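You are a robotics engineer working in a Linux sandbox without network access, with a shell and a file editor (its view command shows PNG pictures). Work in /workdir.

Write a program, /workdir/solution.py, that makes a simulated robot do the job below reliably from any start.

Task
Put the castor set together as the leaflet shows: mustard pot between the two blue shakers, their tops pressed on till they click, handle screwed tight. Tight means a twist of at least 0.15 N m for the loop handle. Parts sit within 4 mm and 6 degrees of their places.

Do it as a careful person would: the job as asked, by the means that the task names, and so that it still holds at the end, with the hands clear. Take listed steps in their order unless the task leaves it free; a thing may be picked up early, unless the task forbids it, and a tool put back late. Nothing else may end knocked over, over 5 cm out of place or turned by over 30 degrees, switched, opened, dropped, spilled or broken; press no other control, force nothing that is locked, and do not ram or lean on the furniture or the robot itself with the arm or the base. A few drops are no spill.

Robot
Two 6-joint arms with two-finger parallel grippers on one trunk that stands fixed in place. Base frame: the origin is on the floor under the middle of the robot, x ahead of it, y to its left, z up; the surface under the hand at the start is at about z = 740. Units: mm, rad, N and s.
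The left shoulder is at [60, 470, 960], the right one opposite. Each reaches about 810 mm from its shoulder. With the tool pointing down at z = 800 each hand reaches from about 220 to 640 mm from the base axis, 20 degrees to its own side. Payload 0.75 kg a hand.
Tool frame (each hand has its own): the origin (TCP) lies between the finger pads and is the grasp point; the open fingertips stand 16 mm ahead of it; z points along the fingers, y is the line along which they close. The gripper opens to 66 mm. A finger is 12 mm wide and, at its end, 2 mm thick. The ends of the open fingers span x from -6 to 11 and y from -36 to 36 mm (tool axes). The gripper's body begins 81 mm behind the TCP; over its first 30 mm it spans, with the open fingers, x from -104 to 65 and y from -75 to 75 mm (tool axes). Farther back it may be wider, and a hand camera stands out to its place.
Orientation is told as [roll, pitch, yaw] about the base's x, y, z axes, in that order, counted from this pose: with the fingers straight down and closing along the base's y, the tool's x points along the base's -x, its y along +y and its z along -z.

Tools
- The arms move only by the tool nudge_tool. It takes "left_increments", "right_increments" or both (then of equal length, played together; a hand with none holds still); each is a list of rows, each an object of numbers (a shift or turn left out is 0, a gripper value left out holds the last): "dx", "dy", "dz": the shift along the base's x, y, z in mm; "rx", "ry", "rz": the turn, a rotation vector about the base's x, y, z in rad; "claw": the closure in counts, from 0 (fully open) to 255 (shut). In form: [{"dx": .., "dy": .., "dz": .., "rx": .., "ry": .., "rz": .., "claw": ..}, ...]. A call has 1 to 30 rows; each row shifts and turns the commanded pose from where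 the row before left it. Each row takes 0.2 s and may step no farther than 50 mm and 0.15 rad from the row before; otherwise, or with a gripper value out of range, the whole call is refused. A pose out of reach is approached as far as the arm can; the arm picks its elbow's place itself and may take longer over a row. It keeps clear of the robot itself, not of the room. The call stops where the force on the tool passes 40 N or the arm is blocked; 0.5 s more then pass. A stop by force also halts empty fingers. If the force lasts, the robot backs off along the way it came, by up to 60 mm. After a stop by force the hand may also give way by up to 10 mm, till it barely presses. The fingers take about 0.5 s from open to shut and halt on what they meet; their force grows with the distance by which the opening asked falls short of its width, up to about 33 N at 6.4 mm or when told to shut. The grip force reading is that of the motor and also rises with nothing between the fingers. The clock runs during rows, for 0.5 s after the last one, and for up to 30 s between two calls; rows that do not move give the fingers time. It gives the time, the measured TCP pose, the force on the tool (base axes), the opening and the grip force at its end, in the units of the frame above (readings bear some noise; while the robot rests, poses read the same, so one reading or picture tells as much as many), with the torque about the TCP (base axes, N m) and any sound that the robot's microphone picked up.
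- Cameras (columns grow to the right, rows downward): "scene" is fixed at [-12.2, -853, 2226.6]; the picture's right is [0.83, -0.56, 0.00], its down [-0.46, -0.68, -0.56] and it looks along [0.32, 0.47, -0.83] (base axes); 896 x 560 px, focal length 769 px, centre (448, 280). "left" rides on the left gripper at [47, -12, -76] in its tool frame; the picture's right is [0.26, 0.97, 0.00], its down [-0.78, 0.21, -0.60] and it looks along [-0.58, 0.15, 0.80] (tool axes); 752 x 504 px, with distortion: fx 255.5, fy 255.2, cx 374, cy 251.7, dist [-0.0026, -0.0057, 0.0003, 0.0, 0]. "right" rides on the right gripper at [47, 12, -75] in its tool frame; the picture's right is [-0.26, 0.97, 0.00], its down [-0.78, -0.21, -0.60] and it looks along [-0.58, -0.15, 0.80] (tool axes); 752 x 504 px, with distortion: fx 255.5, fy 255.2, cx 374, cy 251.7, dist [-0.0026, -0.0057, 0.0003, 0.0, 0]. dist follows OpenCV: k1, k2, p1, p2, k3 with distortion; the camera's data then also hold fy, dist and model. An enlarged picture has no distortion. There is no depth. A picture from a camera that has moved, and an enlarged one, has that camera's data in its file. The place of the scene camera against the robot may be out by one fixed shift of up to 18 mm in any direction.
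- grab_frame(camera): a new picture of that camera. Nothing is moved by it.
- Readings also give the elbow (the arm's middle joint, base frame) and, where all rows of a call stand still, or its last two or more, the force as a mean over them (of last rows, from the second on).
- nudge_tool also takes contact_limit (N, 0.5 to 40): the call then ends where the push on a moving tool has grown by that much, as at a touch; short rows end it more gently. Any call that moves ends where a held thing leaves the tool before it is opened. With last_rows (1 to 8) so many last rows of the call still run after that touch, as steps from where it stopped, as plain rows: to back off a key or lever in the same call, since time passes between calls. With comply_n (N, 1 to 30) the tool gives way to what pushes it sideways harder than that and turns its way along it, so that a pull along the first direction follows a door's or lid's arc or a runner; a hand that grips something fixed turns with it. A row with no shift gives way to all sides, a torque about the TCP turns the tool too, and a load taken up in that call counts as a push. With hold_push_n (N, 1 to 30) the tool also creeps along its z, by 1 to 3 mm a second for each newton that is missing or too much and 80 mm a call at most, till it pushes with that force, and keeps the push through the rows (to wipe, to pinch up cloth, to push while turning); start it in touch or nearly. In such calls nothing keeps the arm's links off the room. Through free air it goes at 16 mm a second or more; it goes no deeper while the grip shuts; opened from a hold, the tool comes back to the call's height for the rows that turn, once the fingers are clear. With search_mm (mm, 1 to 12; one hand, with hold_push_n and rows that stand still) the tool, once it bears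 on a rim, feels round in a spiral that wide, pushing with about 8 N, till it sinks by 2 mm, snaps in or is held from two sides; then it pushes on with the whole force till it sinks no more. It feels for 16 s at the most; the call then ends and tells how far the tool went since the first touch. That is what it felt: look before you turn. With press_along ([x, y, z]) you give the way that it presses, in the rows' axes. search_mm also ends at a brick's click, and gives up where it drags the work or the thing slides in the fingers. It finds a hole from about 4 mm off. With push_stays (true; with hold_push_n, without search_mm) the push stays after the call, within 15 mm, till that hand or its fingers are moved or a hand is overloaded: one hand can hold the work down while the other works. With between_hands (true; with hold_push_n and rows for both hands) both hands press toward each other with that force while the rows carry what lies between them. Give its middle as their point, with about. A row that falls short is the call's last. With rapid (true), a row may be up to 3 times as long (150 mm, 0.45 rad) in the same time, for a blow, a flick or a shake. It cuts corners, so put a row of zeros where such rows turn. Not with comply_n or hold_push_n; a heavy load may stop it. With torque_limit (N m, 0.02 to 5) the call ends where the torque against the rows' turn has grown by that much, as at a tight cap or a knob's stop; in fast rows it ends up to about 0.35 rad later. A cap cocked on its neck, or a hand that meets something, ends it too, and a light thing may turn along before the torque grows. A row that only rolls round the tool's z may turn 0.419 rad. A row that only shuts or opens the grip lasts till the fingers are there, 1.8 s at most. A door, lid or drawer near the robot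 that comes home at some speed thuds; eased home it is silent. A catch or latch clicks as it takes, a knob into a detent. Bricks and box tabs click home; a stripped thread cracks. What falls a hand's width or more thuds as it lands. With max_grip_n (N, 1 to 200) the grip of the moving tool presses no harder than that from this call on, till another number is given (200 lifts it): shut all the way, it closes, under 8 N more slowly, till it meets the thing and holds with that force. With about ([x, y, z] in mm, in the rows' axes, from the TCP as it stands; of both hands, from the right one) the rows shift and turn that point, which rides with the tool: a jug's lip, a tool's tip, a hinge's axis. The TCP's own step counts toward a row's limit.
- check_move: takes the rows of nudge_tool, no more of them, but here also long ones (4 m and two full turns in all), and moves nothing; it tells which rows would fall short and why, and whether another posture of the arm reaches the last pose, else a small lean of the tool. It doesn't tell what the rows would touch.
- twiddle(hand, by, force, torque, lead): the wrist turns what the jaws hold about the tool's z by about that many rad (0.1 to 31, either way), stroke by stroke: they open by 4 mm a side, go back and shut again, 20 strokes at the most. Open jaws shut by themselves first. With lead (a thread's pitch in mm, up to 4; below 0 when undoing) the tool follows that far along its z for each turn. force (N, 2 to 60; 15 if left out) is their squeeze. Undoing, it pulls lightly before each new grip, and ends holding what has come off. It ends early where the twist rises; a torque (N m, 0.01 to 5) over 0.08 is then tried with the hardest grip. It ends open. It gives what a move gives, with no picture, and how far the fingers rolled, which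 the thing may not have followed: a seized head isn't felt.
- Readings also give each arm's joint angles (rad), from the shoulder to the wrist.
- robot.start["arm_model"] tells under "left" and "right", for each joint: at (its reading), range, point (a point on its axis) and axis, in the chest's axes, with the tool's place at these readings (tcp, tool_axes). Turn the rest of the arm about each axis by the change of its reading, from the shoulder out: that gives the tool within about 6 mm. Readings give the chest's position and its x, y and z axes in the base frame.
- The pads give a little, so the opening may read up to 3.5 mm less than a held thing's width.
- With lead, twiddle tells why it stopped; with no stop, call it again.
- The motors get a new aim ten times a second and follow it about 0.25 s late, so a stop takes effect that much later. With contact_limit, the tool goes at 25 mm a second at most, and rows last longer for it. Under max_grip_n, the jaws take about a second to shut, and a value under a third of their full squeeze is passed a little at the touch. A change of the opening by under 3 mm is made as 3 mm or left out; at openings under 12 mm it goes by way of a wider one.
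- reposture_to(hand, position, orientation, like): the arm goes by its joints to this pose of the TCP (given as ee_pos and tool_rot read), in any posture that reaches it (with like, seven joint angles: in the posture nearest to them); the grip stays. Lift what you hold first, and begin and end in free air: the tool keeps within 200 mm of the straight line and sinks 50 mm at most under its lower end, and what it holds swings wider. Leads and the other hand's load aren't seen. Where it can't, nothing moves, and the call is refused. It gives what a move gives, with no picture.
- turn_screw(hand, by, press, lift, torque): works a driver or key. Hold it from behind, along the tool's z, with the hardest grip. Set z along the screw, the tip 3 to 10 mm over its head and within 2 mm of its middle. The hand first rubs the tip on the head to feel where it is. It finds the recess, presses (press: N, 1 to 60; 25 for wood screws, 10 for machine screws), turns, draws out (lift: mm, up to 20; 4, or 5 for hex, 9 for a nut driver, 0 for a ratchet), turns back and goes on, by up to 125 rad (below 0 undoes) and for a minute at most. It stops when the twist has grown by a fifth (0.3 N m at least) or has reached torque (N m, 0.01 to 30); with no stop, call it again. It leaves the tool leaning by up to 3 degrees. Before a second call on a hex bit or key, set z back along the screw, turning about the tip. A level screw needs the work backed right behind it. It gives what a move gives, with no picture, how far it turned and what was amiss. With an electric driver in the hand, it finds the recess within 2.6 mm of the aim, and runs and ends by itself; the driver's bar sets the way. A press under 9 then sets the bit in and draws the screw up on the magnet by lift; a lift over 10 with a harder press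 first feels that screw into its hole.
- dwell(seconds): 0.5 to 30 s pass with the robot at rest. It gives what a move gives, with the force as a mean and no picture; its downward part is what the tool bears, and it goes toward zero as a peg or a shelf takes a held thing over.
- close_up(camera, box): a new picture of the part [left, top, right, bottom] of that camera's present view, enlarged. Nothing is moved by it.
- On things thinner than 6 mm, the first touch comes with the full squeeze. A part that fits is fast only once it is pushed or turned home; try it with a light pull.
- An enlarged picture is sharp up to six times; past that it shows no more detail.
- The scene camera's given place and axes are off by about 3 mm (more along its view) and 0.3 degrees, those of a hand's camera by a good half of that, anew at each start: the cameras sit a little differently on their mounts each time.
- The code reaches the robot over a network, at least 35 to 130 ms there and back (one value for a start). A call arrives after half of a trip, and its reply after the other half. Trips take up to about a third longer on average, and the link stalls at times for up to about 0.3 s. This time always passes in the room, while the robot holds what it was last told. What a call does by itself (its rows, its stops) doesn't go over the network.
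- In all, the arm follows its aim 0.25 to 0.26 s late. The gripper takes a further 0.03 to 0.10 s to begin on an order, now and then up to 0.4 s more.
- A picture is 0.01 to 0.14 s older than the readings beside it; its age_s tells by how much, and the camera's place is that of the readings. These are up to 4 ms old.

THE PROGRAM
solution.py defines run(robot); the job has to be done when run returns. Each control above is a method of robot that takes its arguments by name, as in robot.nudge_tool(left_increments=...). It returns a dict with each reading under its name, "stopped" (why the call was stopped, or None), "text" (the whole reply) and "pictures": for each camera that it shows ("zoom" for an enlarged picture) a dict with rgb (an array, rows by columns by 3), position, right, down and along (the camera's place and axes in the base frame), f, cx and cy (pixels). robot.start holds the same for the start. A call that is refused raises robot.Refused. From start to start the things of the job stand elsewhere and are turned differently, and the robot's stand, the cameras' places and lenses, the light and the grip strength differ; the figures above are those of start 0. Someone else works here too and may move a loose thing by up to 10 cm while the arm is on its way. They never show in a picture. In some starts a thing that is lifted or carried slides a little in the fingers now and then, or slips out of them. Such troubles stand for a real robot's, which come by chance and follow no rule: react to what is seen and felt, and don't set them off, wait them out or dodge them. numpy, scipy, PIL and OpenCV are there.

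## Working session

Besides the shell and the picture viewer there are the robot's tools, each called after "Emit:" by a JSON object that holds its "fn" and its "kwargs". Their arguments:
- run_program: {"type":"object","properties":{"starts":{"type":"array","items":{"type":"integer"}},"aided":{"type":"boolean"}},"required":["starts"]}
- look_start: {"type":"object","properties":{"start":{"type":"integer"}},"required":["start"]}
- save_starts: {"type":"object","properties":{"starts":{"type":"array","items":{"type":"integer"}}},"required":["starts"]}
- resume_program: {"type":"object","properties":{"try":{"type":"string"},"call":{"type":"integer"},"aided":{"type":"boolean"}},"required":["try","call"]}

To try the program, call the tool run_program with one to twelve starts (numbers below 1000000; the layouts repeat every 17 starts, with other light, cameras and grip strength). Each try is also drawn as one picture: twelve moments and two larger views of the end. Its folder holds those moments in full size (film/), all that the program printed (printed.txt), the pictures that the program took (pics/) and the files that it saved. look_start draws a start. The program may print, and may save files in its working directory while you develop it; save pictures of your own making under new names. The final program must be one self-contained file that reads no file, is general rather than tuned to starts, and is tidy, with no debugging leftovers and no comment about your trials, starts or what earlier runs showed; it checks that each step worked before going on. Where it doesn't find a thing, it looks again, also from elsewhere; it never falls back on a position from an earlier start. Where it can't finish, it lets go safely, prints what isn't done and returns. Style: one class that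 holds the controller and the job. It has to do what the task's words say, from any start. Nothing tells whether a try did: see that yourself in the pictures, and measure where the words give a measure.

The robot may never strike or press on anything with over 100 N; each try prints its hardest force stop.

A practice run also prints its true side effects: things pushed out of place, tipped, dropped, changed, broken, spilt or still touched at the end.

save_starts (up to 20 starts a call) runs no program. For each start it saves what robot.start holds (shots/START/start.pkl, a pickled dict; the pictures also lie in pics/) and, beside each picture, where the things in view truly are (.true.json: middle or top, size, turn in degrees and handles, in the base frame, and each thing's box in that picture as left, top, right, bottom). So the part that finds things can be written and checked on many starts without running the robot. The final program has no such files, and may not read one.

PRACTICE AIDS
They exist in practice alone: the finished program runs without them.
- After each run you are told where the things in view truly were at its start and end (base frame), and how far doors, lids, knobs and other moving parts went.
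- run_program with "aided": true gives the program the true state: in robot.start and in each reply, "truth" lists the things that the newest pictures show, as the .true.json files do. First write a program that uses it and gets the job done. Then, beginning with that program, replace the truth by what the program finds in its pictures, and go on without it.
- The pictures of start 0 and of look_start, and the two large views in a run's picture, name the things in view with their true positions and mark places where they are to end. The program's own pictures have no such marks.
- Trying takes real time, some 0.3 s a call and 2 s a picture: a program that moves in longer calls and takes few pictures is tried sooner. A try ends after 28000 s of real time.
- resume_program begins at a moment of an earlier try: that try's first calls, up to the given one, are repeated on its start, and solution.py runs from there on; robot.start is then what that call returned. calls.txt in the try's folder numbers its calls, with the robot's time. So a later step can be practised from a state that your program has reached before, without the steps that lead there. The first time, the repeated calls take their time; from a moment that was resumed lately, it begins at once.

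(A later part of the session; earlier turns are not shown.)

Emit:
{"fn": "run_program", "kwargs": {"starts": [104,107,109,112,115,118,122,123,125,127,130,131]}}

```text
start 104: the program ran to its end; ended at 1233 s after 865 calls; force stops 0; side effects: none; picture: runs/043_start104/film.png
truly, at the start (base frame, mm): castor stand middle [469.0, -32.0, 787.0], turned 11.0 degrees; ring frame middle [481.0, 180.0, 761.0], turned -95.0 degrees; red cruet middle [588.0, -397.0, 795.0], turned 62.0 degrees; glass stopper middle [647.0, -142.0, 769.0], turned -109.0 degrees; red cruet middle [663.0, -284.0, 795.0], turned -83.0 degrees; glass stopper middle [669.0, -219.0, 760.0], turned -147.0 degrees; blue shaker middle [531.0, -178.0, 786.0], turned -88.0 degrees; blue shaker middle [533.0, -248.0, 786.0], turned -88.0 degrees; yellow mustard pot middle [610.0, -326.0, 778.0], turned -88.0 degrees; mustard lid middle [466.0, -354.0, 765.0], turned -124.0 degrees; shaker top middle [461.0, -180.0, 760.0], turned -88.0 degrees; shaker top middle [463.0, -250.0, 760.0], turned -88.0 degrees; loop handle middle [517.0, 312.0, 805.0], turned -88.0 degrees; purple felt board middle [527.0, -33.0, 752.0], turned -88.0 degrees
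truly, at the end (base frame, mm): castor stand middle [470.0, -34.0, 787.0], turned 8.0 degrees; ring frame middle [470.0, -29.0, 803.0], turned -175.0 degrees; red cruet middle [443.0, -84.0, 809.0], turned 134.0 degrees; glass stopper middle [444.0, -84.0, 863.0], turned -142.0 degrees; red cruet middle [508.0, -78.0, 809.0], turned -20.0 degrees; glass stopper middle [507.0, -77.0, 863.0], turned -103.0 degrees; blue shaker middle [416.0, -22.0, 800.0], turned -120.0 degrees; blue shaker middle [522.0, -12.0, 800.0], turned -35.0 degrees; yellow mustard pot middle [464.0, 22.0, 792.0], turned 16.0 degrees; mustard lid middle [464.0, 23.0, 830.0], turned -24.0 degrees; shaker top middle [416.0, -22.0, 839.0], turned 30.0 degrees; shaker top middle [522.0, -12.0, 839.0], turned -47.0 degrees; loop handle middle [470.0, -34.0, 871.0], turned 103.0 degrees
The castor set is put together.

start 107: the program ran to its end; ended at 1338 s after 963 calls; force stops 0; side effects: none; picture: runs/043_start107/film.png
truly, at the start (base frame, mm): castor stand middle [499.0, 14.0, 787.0], turned -93.0 degrees; ring frame middle [514.0, 214.0, 761.0], turned -93.0 degrees; red cruet middle [556.0, -166.0, 795.0], turned 9.0 degrees; glass stopper middle [637.0, -258.0, 760.0], turned 41.0 degrees; red cruet middle [674.0, -341.0, 760.0], turned -98.0 degrees; glass stopper middle [616.0, -194.0, 769.0], turned -62.0 degrees; blue shaker middle [501.0, -131.0, 786.0], turned -93.0 degrees; blue shaker middle [498.0, -201.0, 786.0], turned -93.0 degrees; yellow mustard pot middle [568.0, -285.0, 778.0], turned -93.0 degrees; mustard lid middle [474.0, -420.0, 760.0], turned 16.0 degrees; shaker top middle [432.0, -127.0, 760.0], turned -93.0 degrees; shaker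 top middle [428.0, -197.0, 760.0], turned -93.0 degrees; loop handle middle [536.0, 340.0, 757.0], turned -50.0 degrees; purple felt board middle [509.0, 14.0, 752.0], turned -93.0 degrees
truly, at the end (base frame, mm): castor stand middle [501.0, 18.0, 787.0], turned -93.0 degrees; ring frame middle [498.0, 13.0, 803.0], turned -25.0 degrees; red cruet middle [477.0, -33.0, 809.0], turned 28.0 degrees; glass stopper middle [476.0, -34.0, 863.0], turned 73.0 degrees; red cruet middle [444.0, 23.0, 809.0], turned -82.0 degrees; glass stopper middle [444.0, 23.0, 863.0], turned -10.0 degrees; blue shaker middle [541.0, -22.0, 800.0], turned -12.0 degrees; blue shaker middle [490.0, 73.0, 800.0], turned 118.0 degrees; yellow mustard pot middle [549.0, 46.0, 792.0], turned 167.0 degrees; mustard lid middle [549.0, 45.0, 830.0], turned 45.0 degrees; shaker top middle [541.0, -22.0, 839.0], turned -105.0 degrees; shaker top middle [490.0, 73.0, 839.0], turned -112.0 degrees; loop handle middle [501.0, 18.0, 871.0], turned -21.0 degrees
The castor set is put together.

start 109: the program ran to its end; ended at 1346 s after 939 calls; force stops 0; side effects: none; picture: runs/043_start109/film.png
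truly, at the start (base frame, mm): castor stand middle [467.0, 93.0, 787.0], turned -86.0 degrees; ring frame middle [601.0, 291.0, 761.0], turned 177.0 degrees; red cruet middle [598.0, -316.0, 795.0], turned -100.0 degrees; glass stopper middle [595.0, -380.0, 760.0], turned -147.0 degrees; red cruet middle [663.0, -164.0, 795.0], turned 14.0 degrees; glass stopper middle [478.0, -211.0, 769.0], turned -41.0 degrees; blue shaker middle [534.0, -95.0, 786.0], turned -90.0 degrees; blue shaker middle [534.0, -165.0, 786.0], turned -90.0 degrees; yellow mustard pot middle [608.0, -246.0, 778.0], turned -90.0 degrees; mustard lid middle [407.0, -72.0, 765.0], turned -104.0 degrees; shaker top middle [464.0, -95.0, 760.0], turned -90.0 degrees; shaker top middle [464.0, -165.0, 760.0], turned -90.0 degrees; loop handle middle [548.0, 412.0, 757.0], turned 20.0 degrees; purple felt board middle [534.0, 50.0, 752.0], turned -90.0 degrees
truly, at the end (base frame, mm): castor stand middle [463.0, 96.0, 787.0], turned -86.0 degrees; ring frame middle [466.0, 101.0, 803.0], turned 147.0 degrees; red cruet middle [410.0, 75.0, 809.0], turned -45.0 degrees; glass stopper middle [410.0, 75.0, 863.0], turned -65.0 degrees; red cruet middle [467.0, 40.0, 809.0], turned 51.0 degrees; glass stopper middle [467.0, 41.0, 863.0], turned 55.0 degrees; blue shaker middle [518.0, 81.0, 800.0], turned -144.0 degrees; blue shaker middle [426.0, 141.0, 800.0], turned 146.0 degrees; yellow mustard pot middle [495.0, 143.0, 792.0], turned -68.0 degrees; mustard lid middle [495.0, 143.0, 830.0], turned -38.0 degrees; shaker top middle [426.0, 141.0, 839.0], turned -42.0 degrees; shaker top middle [518.0, 81.0, 839.0], turned 77.0 degrees; loop handle middle [463.0, 96.0, 871.0], turned -73.0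 degrees
Trouble: the shaker is no longer where it was
The castor set is put together.

start 112: the program ran to its end; ended at 1569 s after 1024 calls; force stops 0; side effects: none; picture: runs/043_start112/film.png
truly, at the start (base frame, mm): castor stand middle [513.0, 27.0, 787.0], turned -89.0 degrees; ring frame middle [503.0, 268.0, 761.0], turned 45.0 degrees; red cruet middle [711.0, -143.0, 777.0], turned -77.0 degrees; glass stopper middle [575.0, -384.0, 769.0], turned 117.0 degrees; red cruet middle [629.0, -351.0, 795.0], turned 133.0 degrees; glass stopper middle [537.0, -306.0, 769.0], turned 106.0 degrees; blue shaker middle [532.0, -99.0, 786.0], turned 9.0 degrees; blue shaker middle [527.0, -188.0, 786.0], turned -89.0 degrees; yellow mustard pot middle [604.0, -266.0, 778.0], turned -89.0 degrees; mustard lid middle [469.0, -297.0, 765.0], turned -28.0 degrees; shaker top middle [456.0, -119.0, 760.0], turned -89.0 degrees; shaker top middle [457.0, -189.0, 760.0], turned -89.0 degrees; loop handle middle [501.0, 411.0, 756.0], turned 20.0 degrees; purple felt board middle [523.0, 27.0, 752.0], turned -89.0 degrees
truly, at the end (base frame, mm): castor stand middle [517.0, 26.0, 787.0], turned -91.0 degrees; ring frame middle [522.0, 26.0, 803.0], turned 104.0 degrees; red cruet middle [465.0, 46.0, 809.0], turned -162.0 degrees; glass stopper middle [479.0, -19.0, 863.0], turned 80.0 degrees; red cruet middle [479.0, -19.0, 809.0], turned 165.0 degrees; glass stopper middle [465.0, 45.0, 863.0], turned 100.0 degrees; blue shaker middle [521.0, 81.0, 800.0], turned 16.0 degrees; blue shaker middle [546.0, -24.0, 800.0], turned -87.0 degrees; yellow mustard pot middle [571.0, 38.0, 792.0], turned 9.0 degrees; mustard lid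 middle [571.0, 38.0, 830.0], turned -89.0 degrees; shaker top middle [546.0, -24.0, 839.0], turned -17.0 degrees; shaker top middle [521.0, 81.0, 839.0], turned -27.0 degrees; loop handle middle [517.0, 26.0, 871.0], turned -21.0 degrees
Trouble: the shaker is no longer where it was
The castor set is put together.

start 115: the program ran to its end; ended at 1425 s after 951 calls; force stops 0; side effects: none; picture: runs/043_start115/film.png
truly, at the start (base frame, mm): castor stand middle [506.0, -23.0, 787.0], turned -86.0 degrees; ring frame middle [511.0, 224.0, 761.0], turned 179.0 degrees; red cruet middle [690.0, 127.0, 778.0], turned -78.0 degrees; glass stopper middle [499.0, -299.0, 769.0], turned -59.0 degrees; red cruet middle [629.0, -157.0, 795.0], turned 69.0 degrees; glass stopper middle [528.0, -438.0, 769.0], turned -175.0 degrees; blue shaker middle [526.0, -167.0, 786.0], turned -86.0 degrees; blue shaker middle [531.0, -237.0, 786.0], turned -86.0 degrees; yellow mustard pot middle [597.0, -329.0, 778.0], turned 79.0 degrees; mustard lid middle [636.0, -405.0, 765.0], turned 16.0 degrees; shaker top middle [463.0, -162.0, 760.0], turned -71.0 degrees; shaker top middle [462.0, -242.0, 760.0], turned -86.0 degrees; loop handle middle [489.0, 403.0, 753.0], turned 77.0 degrees; purple felt board middle [516.0, -23.0, 752.0], turned -86.0 degrees
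truly, at the end (base frame, mm): castor stand middle [507.0, 1.0, 787.0], turned -100.0 degrees; ring frame middle [512.0, 2.0, 803.0], turned 102.0 degrees; red cruet middle [469.0, -42.0, 809.0], turned -68.0 degrees; glass stopper middle [469.0, -42.0, 863.0], turned -31.0 degrees; red cruet middle [454.0, 23.0, 809.0], turned 44.0 degrees; glass stopper middle [453.0, 23.0, 863.0], turned -74.0 degrees; blue shaker middle [535.0, -50.0, 800.0], turned -171.0 degrees; blue shaker middle [513.0, 57.0, 800.0], turned -103.0 degrees; yellow mustard pot middle [561.0, 12.0, 792.0], turned 68.0 degrees; mustard lid middle [561.0, 12.0, 830.0], turned 110.0 degrees; shaker top middle [513.0, 57.0, 839.0], turned 160.0 degrees; shaker top middle [535.0, -50.0, 839.0], turned -61.0 degrees; loop handle middle [507.0, 1.0, 871.0], turned -24.0 degrees
Trouble: the handle is no longer where it was
The castor set is put together.

start 118: the program ran to its end; ended at 1427 s after 955 calls; force stops 0; side effects: none; picture: runs/043_start118/film.png
truly, at the start (base frame, mm): castor stand middle [546.0, -65.0, 787.0], turned 85.0 degrees; ring frame middle [468.0, 133.0, 761.0], turned -86.0 degrees; red cruet middle [492.0, -350.0, 795.0], turned -98.0 degrees; glass stopper middle [621.0, -203.0, 769.0], turned 22.0 degrees; red cruet middle [622.0, -266.0, 795.0], turned -20.0 degrees; glass stopper middle [552.0, -430.0, 769.0], turned -20.0 degrees; blue shaker middle [502.0, -200.0, 786.0], turned 6.0 degrees; blue shaker middle [502.0, -281.0, 786.0], turned -86.0 degrees; yellow mustard pot middle [582.0, -355.0, 778.0], turned -86.0 degrees; mustard lid middle [602.0, -419.0, 765.0], turned 22.0 degrees; shaker top middle [409.0, -206.0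, 760.0], turned 97.0 degrees; shaker top middle [432.0, -286.0, 760.0], turned -86.0 degrees; loop handle middle [455.0, 313.0, 757.0], turned -147.0 degrees; purple felt board middle [487.0, -66.0, 752.0], turned -86.0 degrees
truly, at the end (base frame, mm): castor stand middle [546.0, -57.0, 787.0], turned 82.0 degrees; ring frame middle [543.0, -62.0, 803.0], turned -32.0 degrees; red cruet middle [490.0, -43.0, 809.0], turned -139.0 degrees; glass stopper middle [491.0, -43.0, 863.0], turned 54.0 degrees; red cruet middle [515.0, -106.0, 809.0], turned 4.0 degrees; glass stopper middle [514.0, -106.0, 863.0], turned 24.0 degrees; blue shaker middle [582.0, -102.0, 800.0], turned 43.0 degrees; blue shaker middle [542.0, -1.0, 800.0], turned 3.0 degrees; yellow mustard pot middle [597.0, -36.0, 792.0], turned -102.0 degrees; mustard lid middle [596.0, -37.0, 830.0], turned -31.0 degrees; shaker top middle [582.0, -102.0, 839.0], turned 22.0 degrees; shaker top middle [542.0, -1.0, 839.0], turned 48.0 degrees; loop handle middle [546.0, -57.0, 871.0], turned 0.0 degrees
Trouble: the handle is no longer where it was
The castor set is put together.

start 122: the program ran to its end; ended at 1292 s after 901 calls; force stops 0; side effects: none; picture: runs/043_start122/film.png
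truly, at the start (base frame, mm): castor stand middle [451.0, -59.0, 787.0], turned -87.0 degrees; ring frame middle [565.0, 156.0, 761.0], turned -90.0 degrees; red cruet middle [658.0, -192.0, 795.0], turned -16.0 degrees; glass stopper middle [598.0, -429.0, 758.0], turned -92.0 degrees; red cruet middle [634.0, -30.0, 795.0], turned -129.0 degrees; glass stopper middle [645.0, -287.0, 769.0], turned -97.0 degrees; blue shaker middle [568.0, -189.0, 786.0], turned -90.0 degrees; blue shaker middle [567.0, -259.0, 786.0], turned -90.0 degrees; yellow mustard pot middle [645.0, -348.0, 778.0], turned 57.0 degrees; mustard lid middle [625.0, -102.0, 765.0], turned 3.0 degrees; shaker top middle [498.0, -188.0, 760.0], turned -90.0 degrees; shaker top middle [484.0, -278.0, 760.0], turned -126.0 degrees; loop handle middle [571.0, 301.0, 805.0], turned -90.0 degrees; purple felt board middle [569.0, -44.0, 752.0], turned -90.0 degrees
truly, at the end (base frame, mm): castor stand middle [479.0, -56.0, 787.0], turned -87.0 degrees; ring frame middle [476.0, -52.0, 803.0], turned -156.0 degrees; red cruet middle [528.0, -86.0, 809.0], turned -66.0 degrees; glass stopper middle [529.0, -85.0, 863.0], turned -16.0 degrees; red cruet middle [467.0, -112.0, 809.0], turned 146.0 degrees; glass stopper middle [468.0, -112.0, 863.0], turned -133.0 degrees; blue shaker middle [521.0, -19.0, 800.0], turned -74.0 degrees; blue shaker middle [422.0, -63.0, 800.0], turned -92.0 degrees; yellow mustard pot middle [456.0, -4.0, 792.0], turned 113.0 degrees; mustard lid middle [456.0, -4.0, 830.0], turned -47.0 degrees; shaker top middle [521.0, -19.0, 839.0], turned -148.0 degrees; shaker top middle [422.0, -63.0, 839.0], turned -144.0 degrees; loop handle middle [479.0, -56.0, 871.0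], turned -76.0 degrees
Trouble: the shaker is not in the fingers as it should be
The castor set is put together.

start 123: the program ran to its end; ended at 1437 s after 990 calls; force stops 0; side effects: none; picture: runs/043_start123/film.png
truly, at the start (base frame, mm): castor stand middle [459.0, -33.0, 787.0], turned 100.0 degrees; ring frame middle [590.0, 185.0, 761.0], turned -88.0 degrees; red cruet middle [689.0, -92.0, 795.0], turned 60.0 degrees; glass stopper middle [465.0, -207.0, 769.0], turned 117.0 degrees; red cruet middle [787.0, -305.0, 760.0], turned -82.0 degrees; glass stopper middle [664.0, -395.0, 769.0], turned -55.0 degrees; blue shaker middle [564.0, -169.0, 786.0], turned -92.0 degrees; blue shaker middle [583.0, -224.0, 786.0], turned -84.0 degrees; yellow mustard pot middle [666.0, -296.0, 778.0], turned -84.0 degrees; mustard lid middle [655.0, -222.0, 765.0], turned 173.0 degrees; shaker top middle [506.0, -161.0, 760.0], turned -84.0 degrees; shaker top middle [513.0, -231.0, 760.0], turned -84.0 degrees; loop handle middle [522.0, 318.0, 757.0], turned 62.0 degrees; purple felt board middle [561.0, -10.0, 752.0], turned -84.0 degrees
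truly, at the end (base frame, mm): castor stand middle [477.0, -33.0, 787.0], turned 95.0 degrees; ring frame middle [471.0, -35.0, 803.0], turned -74.0 degrees; red cruet middle [445.0, 15.0, 809.0], turned 110.0 degrees; glass stopper middle [422.0, -48.0, 863.0], turned -111.0 degrees; red cruet middle [422.0, -48.0, 809.0], turned -64.0 degrees; glass stopper middle [445.0, 15.0, 863.0], turned 24.0 degrees; blue shaker middle [510.0, 11.0, 800.0], turned 21.0 degrees; blue shaker middle [476.0, -90.0, 800.0], turned -90.0 degrees; yellow mustard pot middle [530.0, -52.0, 792.0], turned 37.0 degrees; mustard lid middle [529.0, -52.0, 830.0], turned -161.0 degrees; shaker top middle [510.0, 11.0, 839.0], turned -84.0 degrees; shaker top middle [476.0, -90.0, 839.0], turned -73.0 degrees; loop handle middle [477.0, -33.0, 871.0], turned -38.0 degrees
The castor set is put together.

start 125: the program ran to its end; ended at 1449 s after 949 calls; force stops 0; side effects: none; picture: runs/043_start125/film.png
truly, at the start (base frame, mm): castor stand middle [492.0, 107.0, 787.0], turned -89.0 degrees; ring frame middle [417.0, 309.0, 761.0], turned 57.0 degrees; red cruet middle [592.0, -40.0, 795.0], turned -1.0 degrees; glass stopper middle [545.0, -262.0, 758.0], turned -88.0 degrees; red cruet middle [677.0, 31.0, 783.0], turned 78.0 degrees; glass stopper middle [632.0, -145.0, 769.0], turned -36.0 degrees; blue shaker middle [515.0, -32.0, 786.0], turned 46.0 degrees; blue shaker middle [507.0, -108.0, 786.0], turned -89.0 degrees; yellow mustard pot middle [570.0, -195.0, 778.0], turned 114.0 degrees; mustard lid middle [438.0, -188.0, 765.0], turned -94.0 degrees; shaker top middle [436.0, -40.0, 760.0], turned -89.0 degrees; shaker top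 middle [437.0, -110.0, 760.0], turned -89.0 degrees; loop handle middle [494.0, 503.0, 756.0], turned -124.0 degrees; purple felt board middle [502.0, 107.0, 752.0], turned -89.0 degrees
truly, at the end (base frame, mm): castor stand middle [455.0, 100.0, 787.0], turned -90.0 degrees; ring frame middle [459.0, 102.0, 803.0], turned 123.0 degrees; red cruet middle [433.0, 47.0, 809.0], turned -2.0 degrees; glass stopper middle [398.0, 102.0, 863.0], turned -11.0 degrees; red cruet middle [398.0, 102.0, 809.0], turned 136.0 degrees; glass stopper middle [434.0, 47.0, 863.0], turned -13.0 degrees; blue shaker middle [441.0, 154.0, 800.0], turned 29.0 degrees; blue shaker middle [499.0, 62.0, 800.0], turned -57.0 degrees; yellow mustard pot middle [501.0, 130.0, 792.0], turned 139.0 degrees; mustard lid middle [501.0, 129.0, 830.0], turned 110.0 degrees; shaker top middle [499.0, 62.0, 840.0], turned -14.0 degrees; shaker top middle [440.0, 154.0, 840.0], turned -167.0 degrees; loop handle middle [455.0, 100.0, 871.0], turned -36.0 degrees
The castor set is put together.

start 127: the program ran to its end; ended at 1357 s after 992 calls; force stops 0; side effects: none; picture: runs/043_start127/film.png
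truly, at the start (base frame, mm): castor stand middle [403.0, -22.0, 787.0], turned 107.0 degrees; ring frame middle [486.0, 217.0, 761.0], turned -141.0 degrees; red cruet middle [655.0, 168.0, 795.0], turned -121.0 degrees; glass stopper middle [481.0, -284.0, 769.0], turned -59.0 degrees; red cruet middle [650.0, 1.0, 795.0], turned 102.0 degrees; glass stopper middle [591.0, -397.0, 769.0], turned 84.0 degrees; blue shaker middle [535.0, -156.0, 786.0], turned -89.0 degrees; blue shaker middle [537.0, -226.0, 786.0], turned -89.0 degrees; yellow mustard pot middle [600.0, -289.0, 778.0], turned -149.0 degrees; mustard lid middle [549.0, -16.0, 765.0], turned -19.0 degrees; shaker top middle [465.0, -158.0, 760.0], turned -89.0 degrees; shaker top middle [467.0, -228.0, 760.0], turned -89.0 degrees; loop handle middle [536.0, 403.0, 755.0], turned 136.0 degrees; purple felt board middle [532.0, -11.0, 752.0], turned -89.0 degrees
truly, at the end (base frame, mm): castor stand middle [452.0, -12.0, 787.0], turned 106.0 degrees; ring frame middle [448.0, -9.0, 803.0], turned -122.0 degrees; red cruet middle [465.0, 44.0, 809.0], turned -179.0 degrees; glass stopper middle [403.0, 20.0, 863.0], turned -75.0 degrees; red cruet middle [403.0, 19.0, 809.0], turned 72.0 degrees; glass stopper middle [465.0, 45.0, 863.0], turned 97.0 degrees; blue shaker middle [409.0, -48.0, 800.0], turned -112.0 degrees; blue shaker middle [509.0, -6.0, 800.0], turned 19.0 degrees; yellow mustard pot middle [473.0, -63.0, 792.0], turned -109.0 degrees; mustard lid middle [472.0, -63.0, 830.0], turned 86.0 degrees; shaker top middle [509.0, -6.0, 839.0], turned -133.0 degrees; shaker top middle [409.0, -48.0, 839.0], turned 91.0 degrees; loop handle middle [452.0, -12.0, 871.0], turned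 -42.0 degrees
The castor set is put together.

start 130: the program ran to its end; ended at 1507 s after 1026 calls; force stops 0; side effects: none; picture: runs/043_start130/film.png
truly, at the start (base frame, mm): castor stand middle [413.0, 50.0, 787.0], turned -19.0 degrees; ring frame middle [533.0, 252.0, 761.0], turned -89.0 degrees; red cruet middle [718.0, 161.0, 782.0], turned 2.0 degrees; glass stopper middle [608.0, -366.0, 769.0], turned -142.0 degrees; red cruet middle [589.0, 30.0, 795.0], turned 163.0 degrees; glass stopper middle [649.0, -167.0, 769.0], turned -56.0 degrees; blue shaker middle [544.0, -93.0, 786.0], turned -89.0 degrees; blue shaker middle [545.0, -163.0, 786.0], turned -89.0 degrees; yellow mustard pot middle [609.0, -262.0, 778.0], turned 85.0 degrees; mustard lid middle [689.0, -240.0, 760.0], turned 19.0 degrees; shaker top middle [474.0, -94.0, 760.0], turned -89.0 degrees; shaker top middle [485.0, -173.0, 760.0], turned 152.0 degrees; loop handle middle [543.0, 379.0, 757.0], turned 83.0 degrees; purple felt board middle [541.0, 52.0, 752.0], turned -89.0 degrees
truly, at the end (base frame, mm): castor stand middle [467.0, 47.0, 787.0], turned -20.0 degrees; ring frame middle [463.0, 50.0, 803.0], turned -131.0 degrees; red cruet middle [419.0, 16.0, 809.0], turned 98.0 degrees; glass stopper middle [419.0, 16.0, 863.0], turned -70.0 degrees; red cruet middle [424.0, 83.0, 809.0], turned 95.0 degrees; glass stopper middle [423.0, 82.0, 863.0], turned -30.0 degrees; blue shaker middle [480.0, -11.0, 800.0], turned 3.0 degrees; blue shaker middle [490.0, 98.0, 800.0], turned -91.0 degrees; yellow mustard pot middle [525.0, 41.0, 792.0], turned 54.0 degrees; mustard lid middle [526.0, 40.0, 830.0], turned -163.0 degrees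; shaker top middle [490.0, 98.0, 839.0], turned -6.0 degrees; shaker top middle [480.0, -11.0, 839.0], turned 134.0 degrees; loop handle middle [467.0, 47.0, 871.0], turned -39.0 degrees
The castor set is put together.

start 131: the program ran to its end; ended at 1506 s after 988 calls; force stops 0; side effects: none; picture: runs/043_start131/film.png
truly, at the start (base frame, mm): castor stand middle [534.0, 49.0, 787.0], turned -91.0 degrees; ring frame middle [514.0, 274.0, 761.0], turned 172.0 degrees; red cruet middle [355.0, 82.0, 760.0], turned 85.0 degrees; glass stopper middle [428.0, -154.0, 769.0], turned -12.0 degrees; red cruet middle [715.0, -121.0, 781.0], turned 144.0 degrees; glass stopper middle [555.0, -301.0, 769.0], turned 138.0 degrees; blue shaker middle [541.0, -96.0, 786.0], turned -91.0 degrees; blue shaker middle [540.0, -166.0, 786.0], turned -91.0 degrees; yellow mustard pot middle [629.0, -232.0, 778.0], turned 135.0 degrees; mustard lid middle [405.0, -398.0, 756.0], turned -92.0 degrees; shaker top middle [471.0, -95.0, 760.0], turned -91.0 degrees; shaker top middle [470.0, -165.0, 760.0], turned -91.0 degrees; loop handle middle [536.0, 440.0, 757.0], turned -58.0 degrees; purple felt board middle [544.0, 49.0, 752.0], turned -91.0 degrees
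truly, at the end (base frame, mm): castor stand middle [533.0, 51.0, 787.0], turned -91.0 degrees; ring frame middle [538.0, 51.0, 803.0], turned 87.0 degrees; red cruet middle [489.0, 87.0, 809.0], turned -162.0 degrees; glass stopper middle [489.0, 86.0, 863.0], turned -54.0 degrees; red cruet middle [484.0, 21.0, 809.0], turned -166.0 degrees; glass stopper middle [484.0, 20.0, 863.0], turned -145.0 degrees; blue shaker middle [546.0, -4.0, 800.0], turned -19.0 degrees; blue shaker middle [554.0, 105.0, 800.0], turned -36.0 degrees; yellow mustard pot middle [590.0, 48.0, 792.0], turned 169.0 degrees; mustard lid middle [590.0, 47.0, 830.0], turned -123.0 degrees; shaker top middle [546.0, -4.0, 839.0], turned -6.0 degrees; shaker top middle [554.0, 105.0, 839.0], turned -94.0 degrees; loop handle middle [533.0, 51.0, 871.0], turned -36.0 degrees
The castor set is put together.
```

```bash
cd /workdir; cmp solution.py runs/043_start104/solution.py && echo "solution.py is the file that ran in 043"; cat pm.py; ls runs/043_start115; ls runs/043_start115/pics | tail -6; tail -4 runs/043_start115/calls.txt; grep -c . runs/043_start115/calls.txt; grep -vE "close_up|nudge_tool$|dwell$|grab_frame" runs/043_start*/calls.txt | head
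python3 - <<'E'
import cv2,glob,numpy as np
ims=[]
for d in sorted(glob.glob('runs/043_start*')):
    im=cv2.imread(sorted(glob.glob(d+'/film/*.png'))[-1]); im=cv2.resize(im,(480,300),interpolation=cv2.INTER_AREA)
    cv2.putText(im,d.split('start')[1],(5,22),0,0.8,(0,255,255),2); ims.append(im)
cv2.imwrite('v/end043.png',np.vstack([np.hstack(ims[i:i+3]) for i in range(0,12,3)]))
E
```

```text
solution.py is the file that ran in 043
# montage of a try's own pictures by call number: python3 pm.py RUN cols scale A B
import sys,glob,os
from PIL import Image,ImageDraw
d=glob.glob(f'runs/{sys.argv[1]}*')[0]; cols,scale,A,B=int(sys.argv[2]),float(sys.argv[3]),int(sys.argv[4]),int(sys.argv[5])
calls=[int(l.split()[0]) for l in open(d+'/calls.txt') if 'close_up' in l and l[0].isdigit()]
pics=sorted(glob.glob(d+'/pics/*zoom.png'),key=lambda f:int(os.path.basename(f).split('_')[0]))
print(len(calls),len(pics))
ims=[]
for c,f in zip(calls,pics):
    if A<=c<=B:
        i=Image.open(f).convert('RGB').resize((int(752*scale),int(504*scale)),Image.LANCZOS); ImageDraw.Draw(i).text((3,3),str(c),fill='yellow'); ims.append(i)
w,h=ims[0].size; M=Image.new('RGB',(w*cols,h*-(-len(ims)//cols)))
for k,i in enumerate(ims): M.paste(i,((k%cols)*w,(k//cols)*h))
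M.save('v/a.png')
calls.txt
film
film.png
pics
printed.txt
solution.py
976_zoom.json
976_zoom.png
977_zoom.json
977_zoom.png
978_zoom.json
978_zoom.png
948 1413.5 s nudge_tool
949 1415.5 s nudge_tool
950 1420.7 s nudge_tool
951 1424.7 s nudge_tool
951
```

View /workdir/v/end043.png

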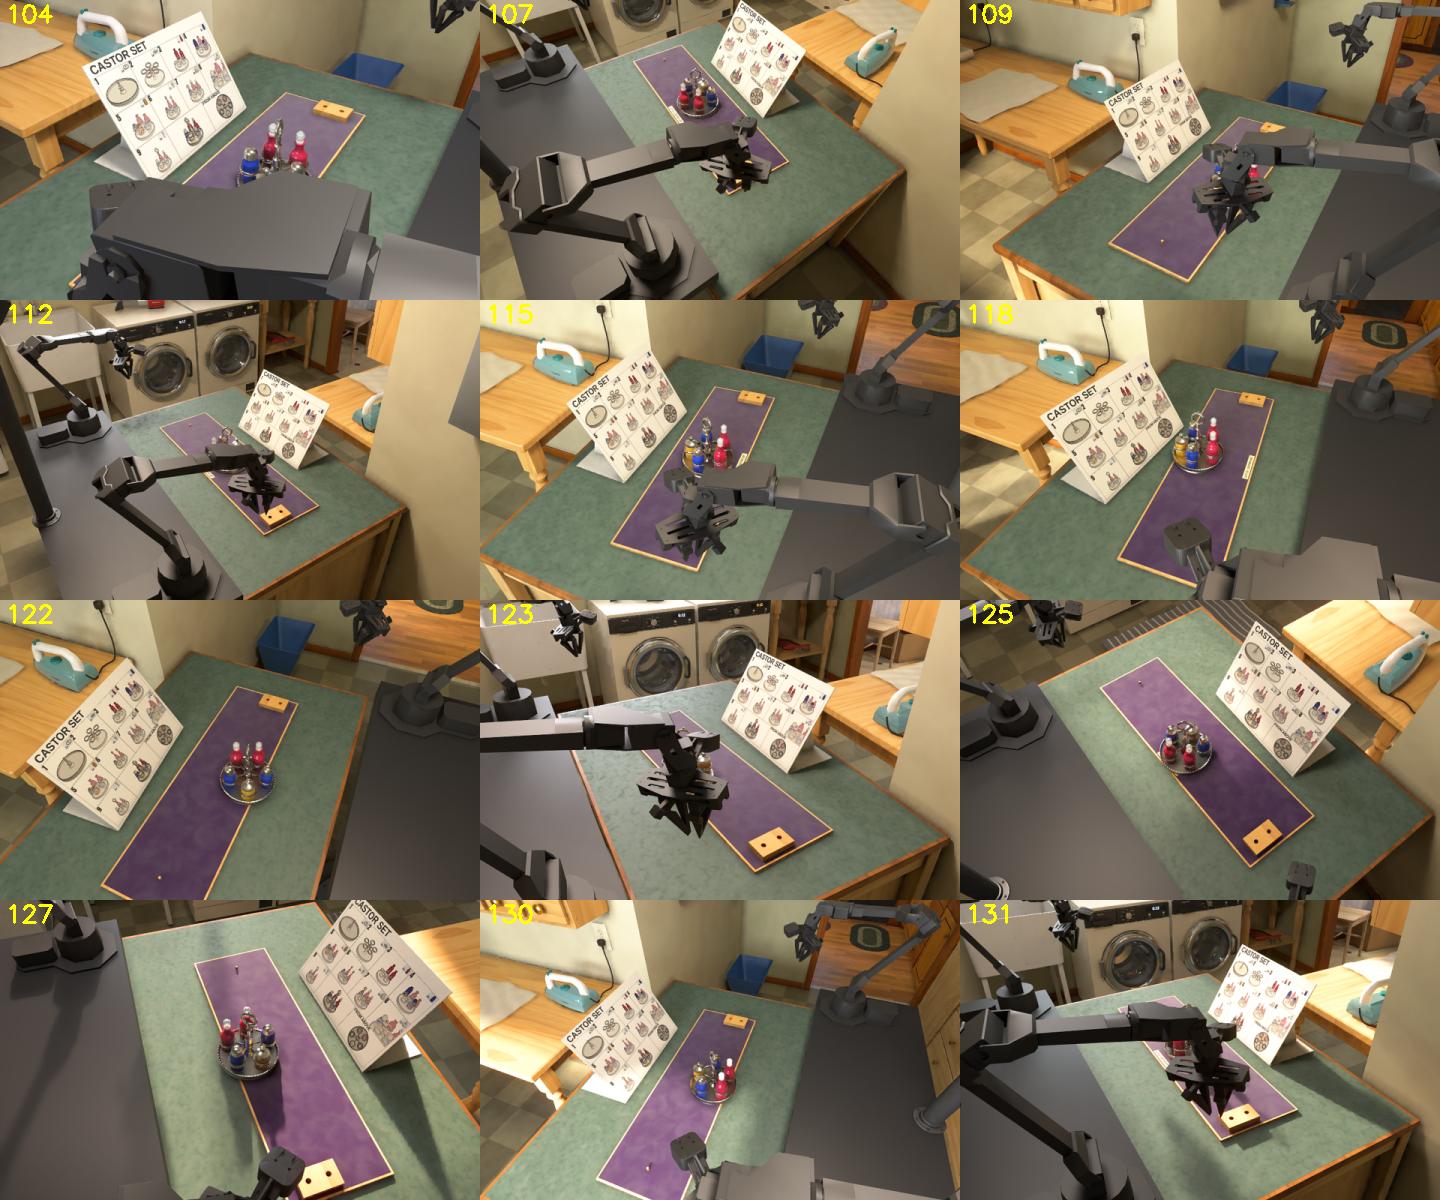

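```bash
cd /workdir; python3 - <<'E'
import cv2,glob,os,numpy as np
rows=[]
for s in (104,109,112,123,131):
    pics=sorted(glob.glob(f'runs/043_start{s}/pics/*zoom.png'),key=lambda f:int(os.path.basename(f).split('_')[0]))[-4:]
    r=[]
    for f in pics:
        im=cv2.resize(cv2.imread(f),(376,252),interpolation=cv2.INTER_AREA); cv2.putText(im,f"{s}:{os.path.basename(f).split('_')[0]}",(5,20),0,0.6,(0,255,255),2); r.append(im)
    rows.append(np.hstack(r))
cv2.imwrite('v/close043.png',np.vstack(rows))
E
for s in 109 112 115 118 122; do echo == $s; cat runs/043_start$s/printed.txt; awk '/dwell/{print $1,$2}' runs/043_start$s/calls.txt | tr '\n' ';'; echo; done
```

```text
== 109
Trouble: the shaker is no longer where it was
The castor set is put together.
2 6.5;5 13.1;262 395.5;935 1332.4;
== 112
Trouble: the shaker is no longer where it was
The castor set is put together.
2 7.0;5 12.8;242 393.6;1022 1561.5;
== 115
Trouble: the handle is no longer where it was
The castor set is put together.
2 7.4;5 13.3;893 1318.9;947 1411.3;
== 118
Trouble: the handle is no longer where it was
The castor set is put together.
2 7.4;5 13.5;554 817.9;949 1404.7;
== 122
Trouble: the shaker is not in the fingers as it should be
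The castor set is put together.
2 7.3;5 13.2;324 495.3;899 1284.8;
```

View /workdir/v/close043.png

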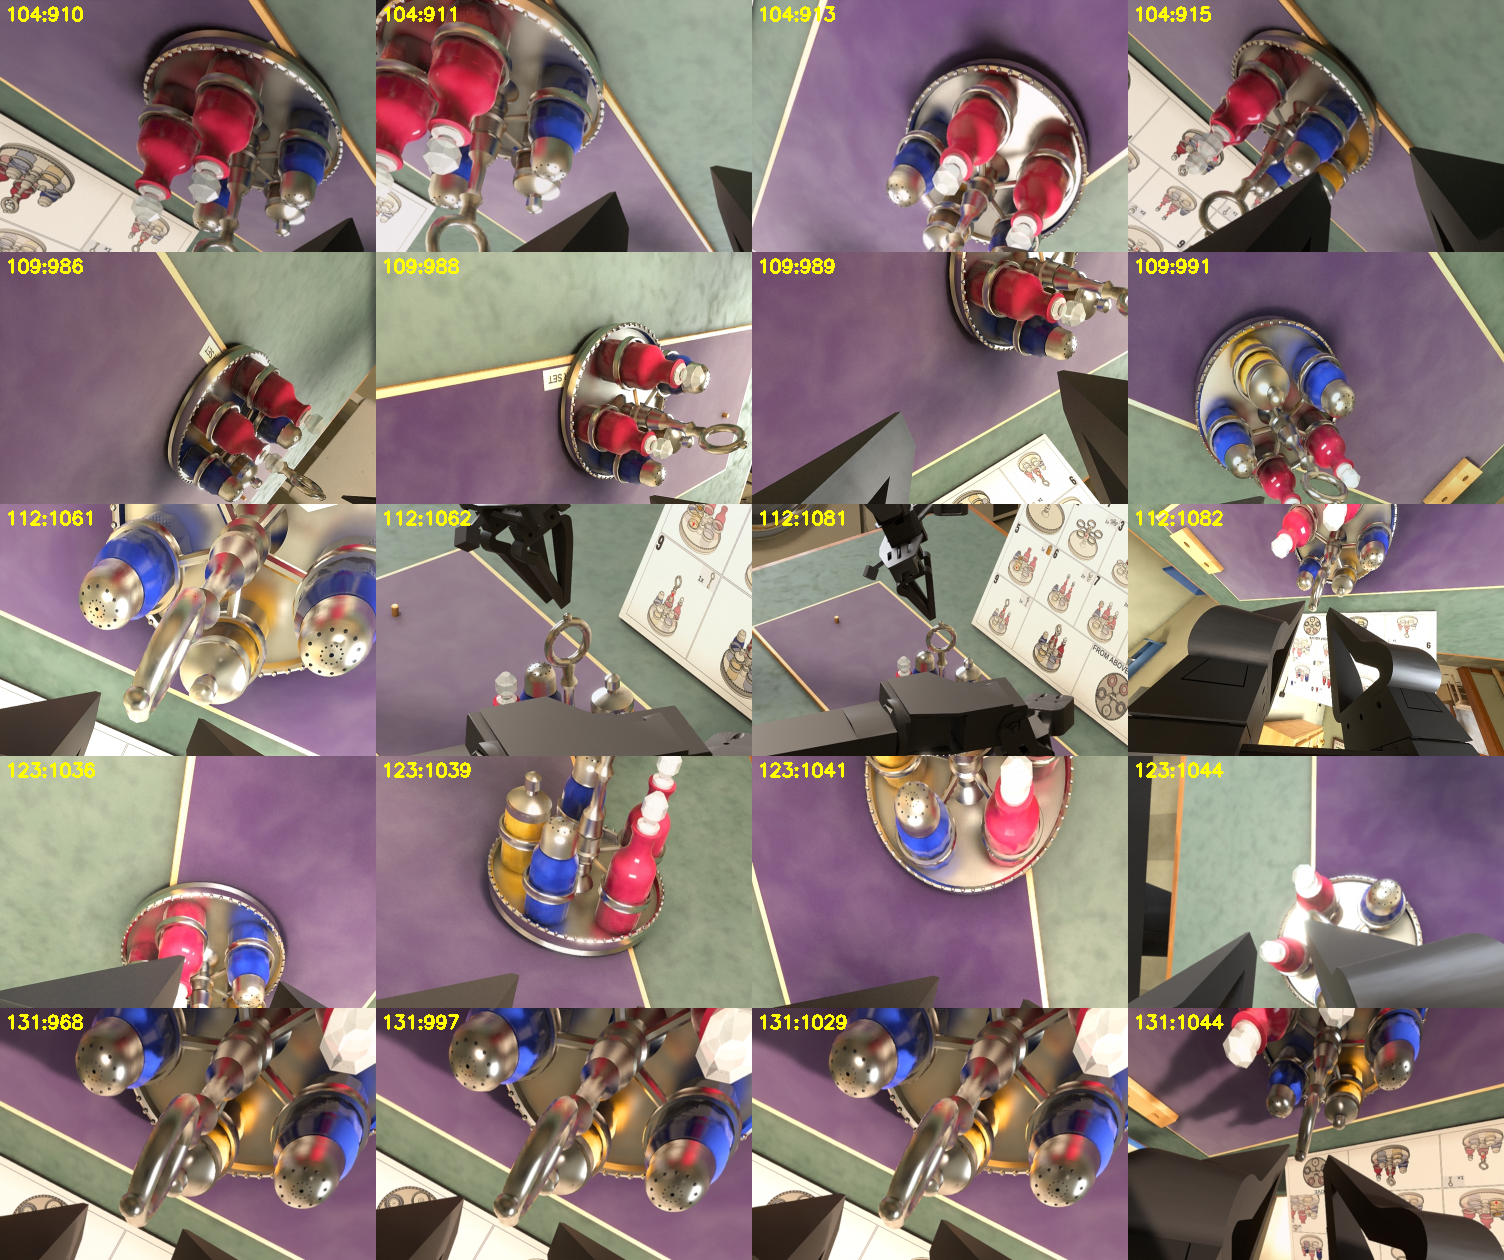

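```bash
cd /workdir; python3 pm.py 043_start122 4 0.5 305 345; cp v/a.png v/t122.png; python3 pm.py 043_start115 4 0.5 820 897; cp v/a.png v/t115.png
```

```text
277 277
292 292
```

View /workdir/v/t122.png

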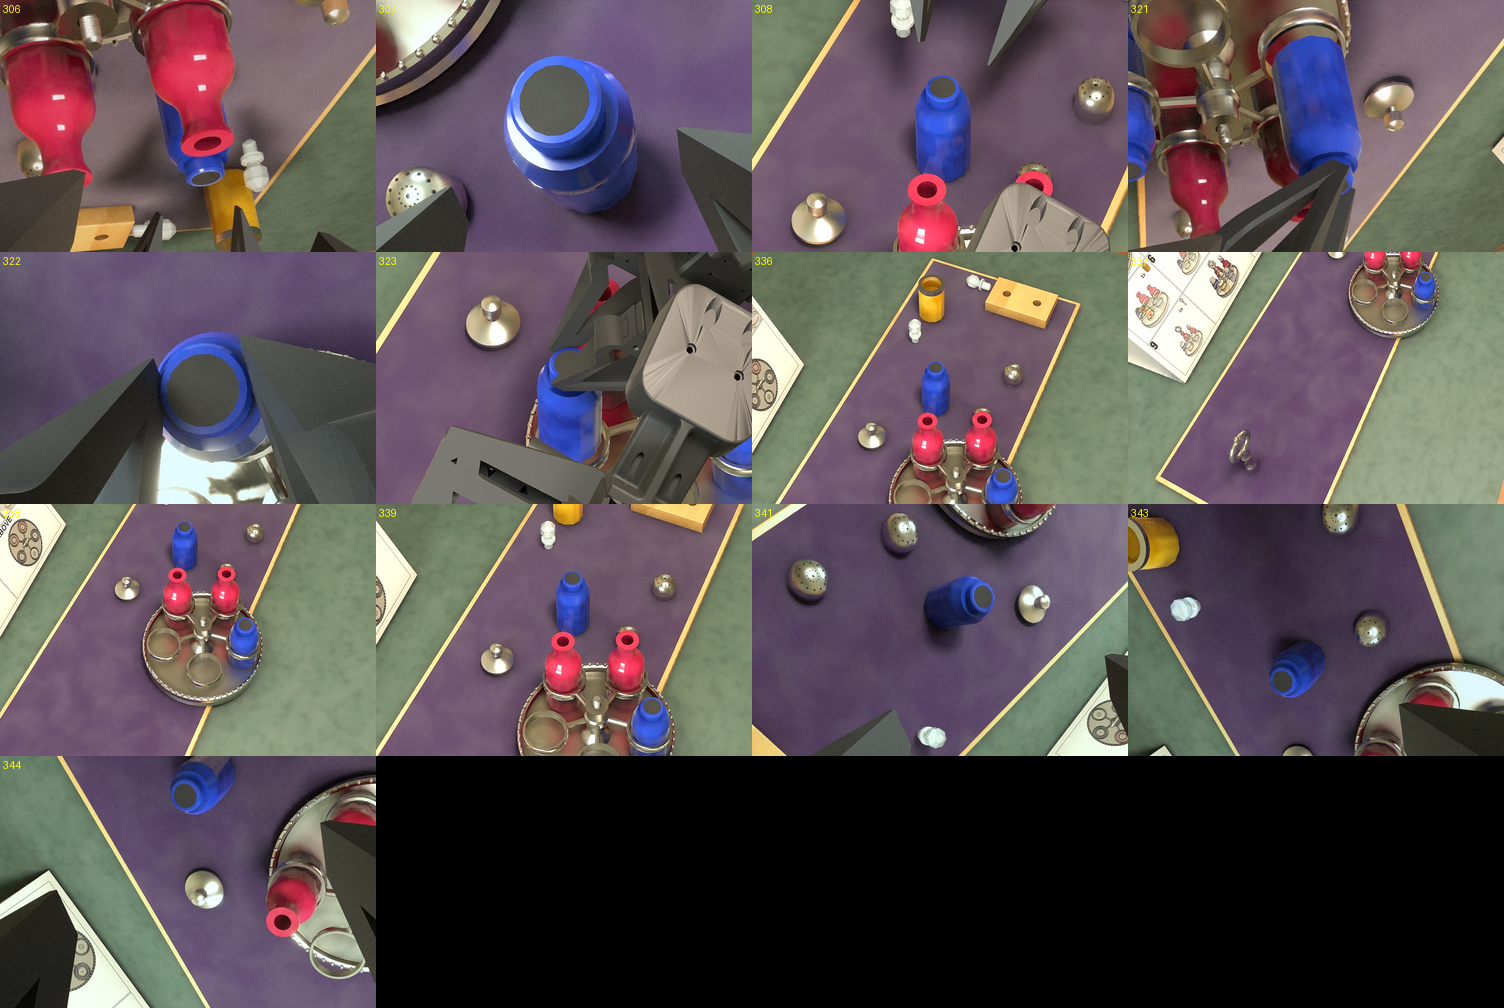

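View /workdir/v/t115.png

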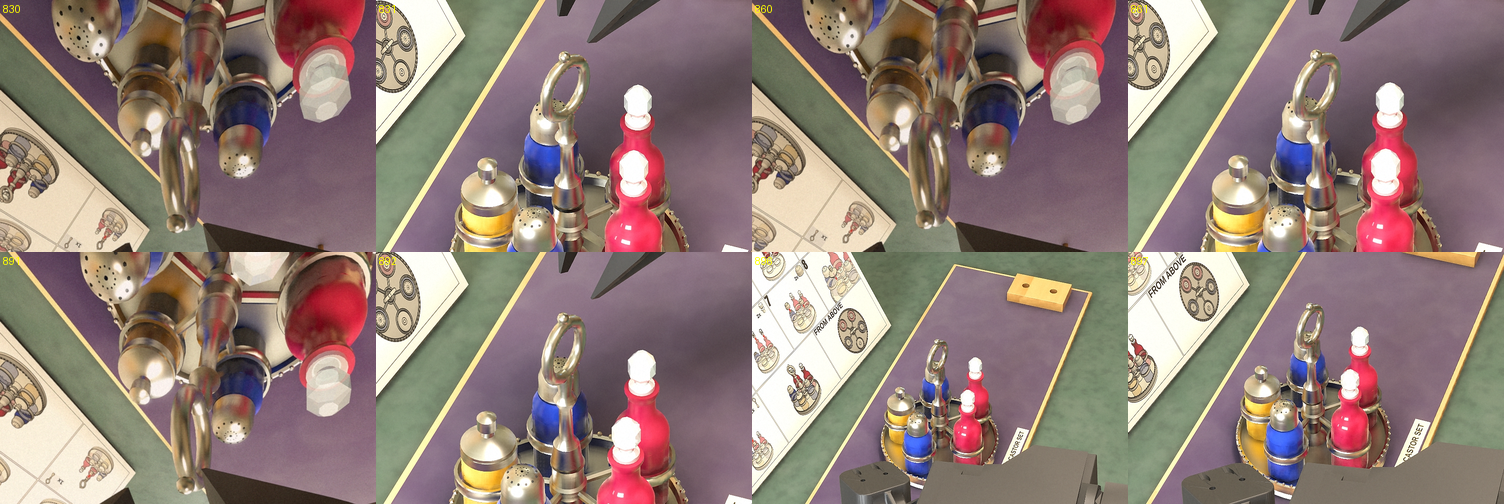

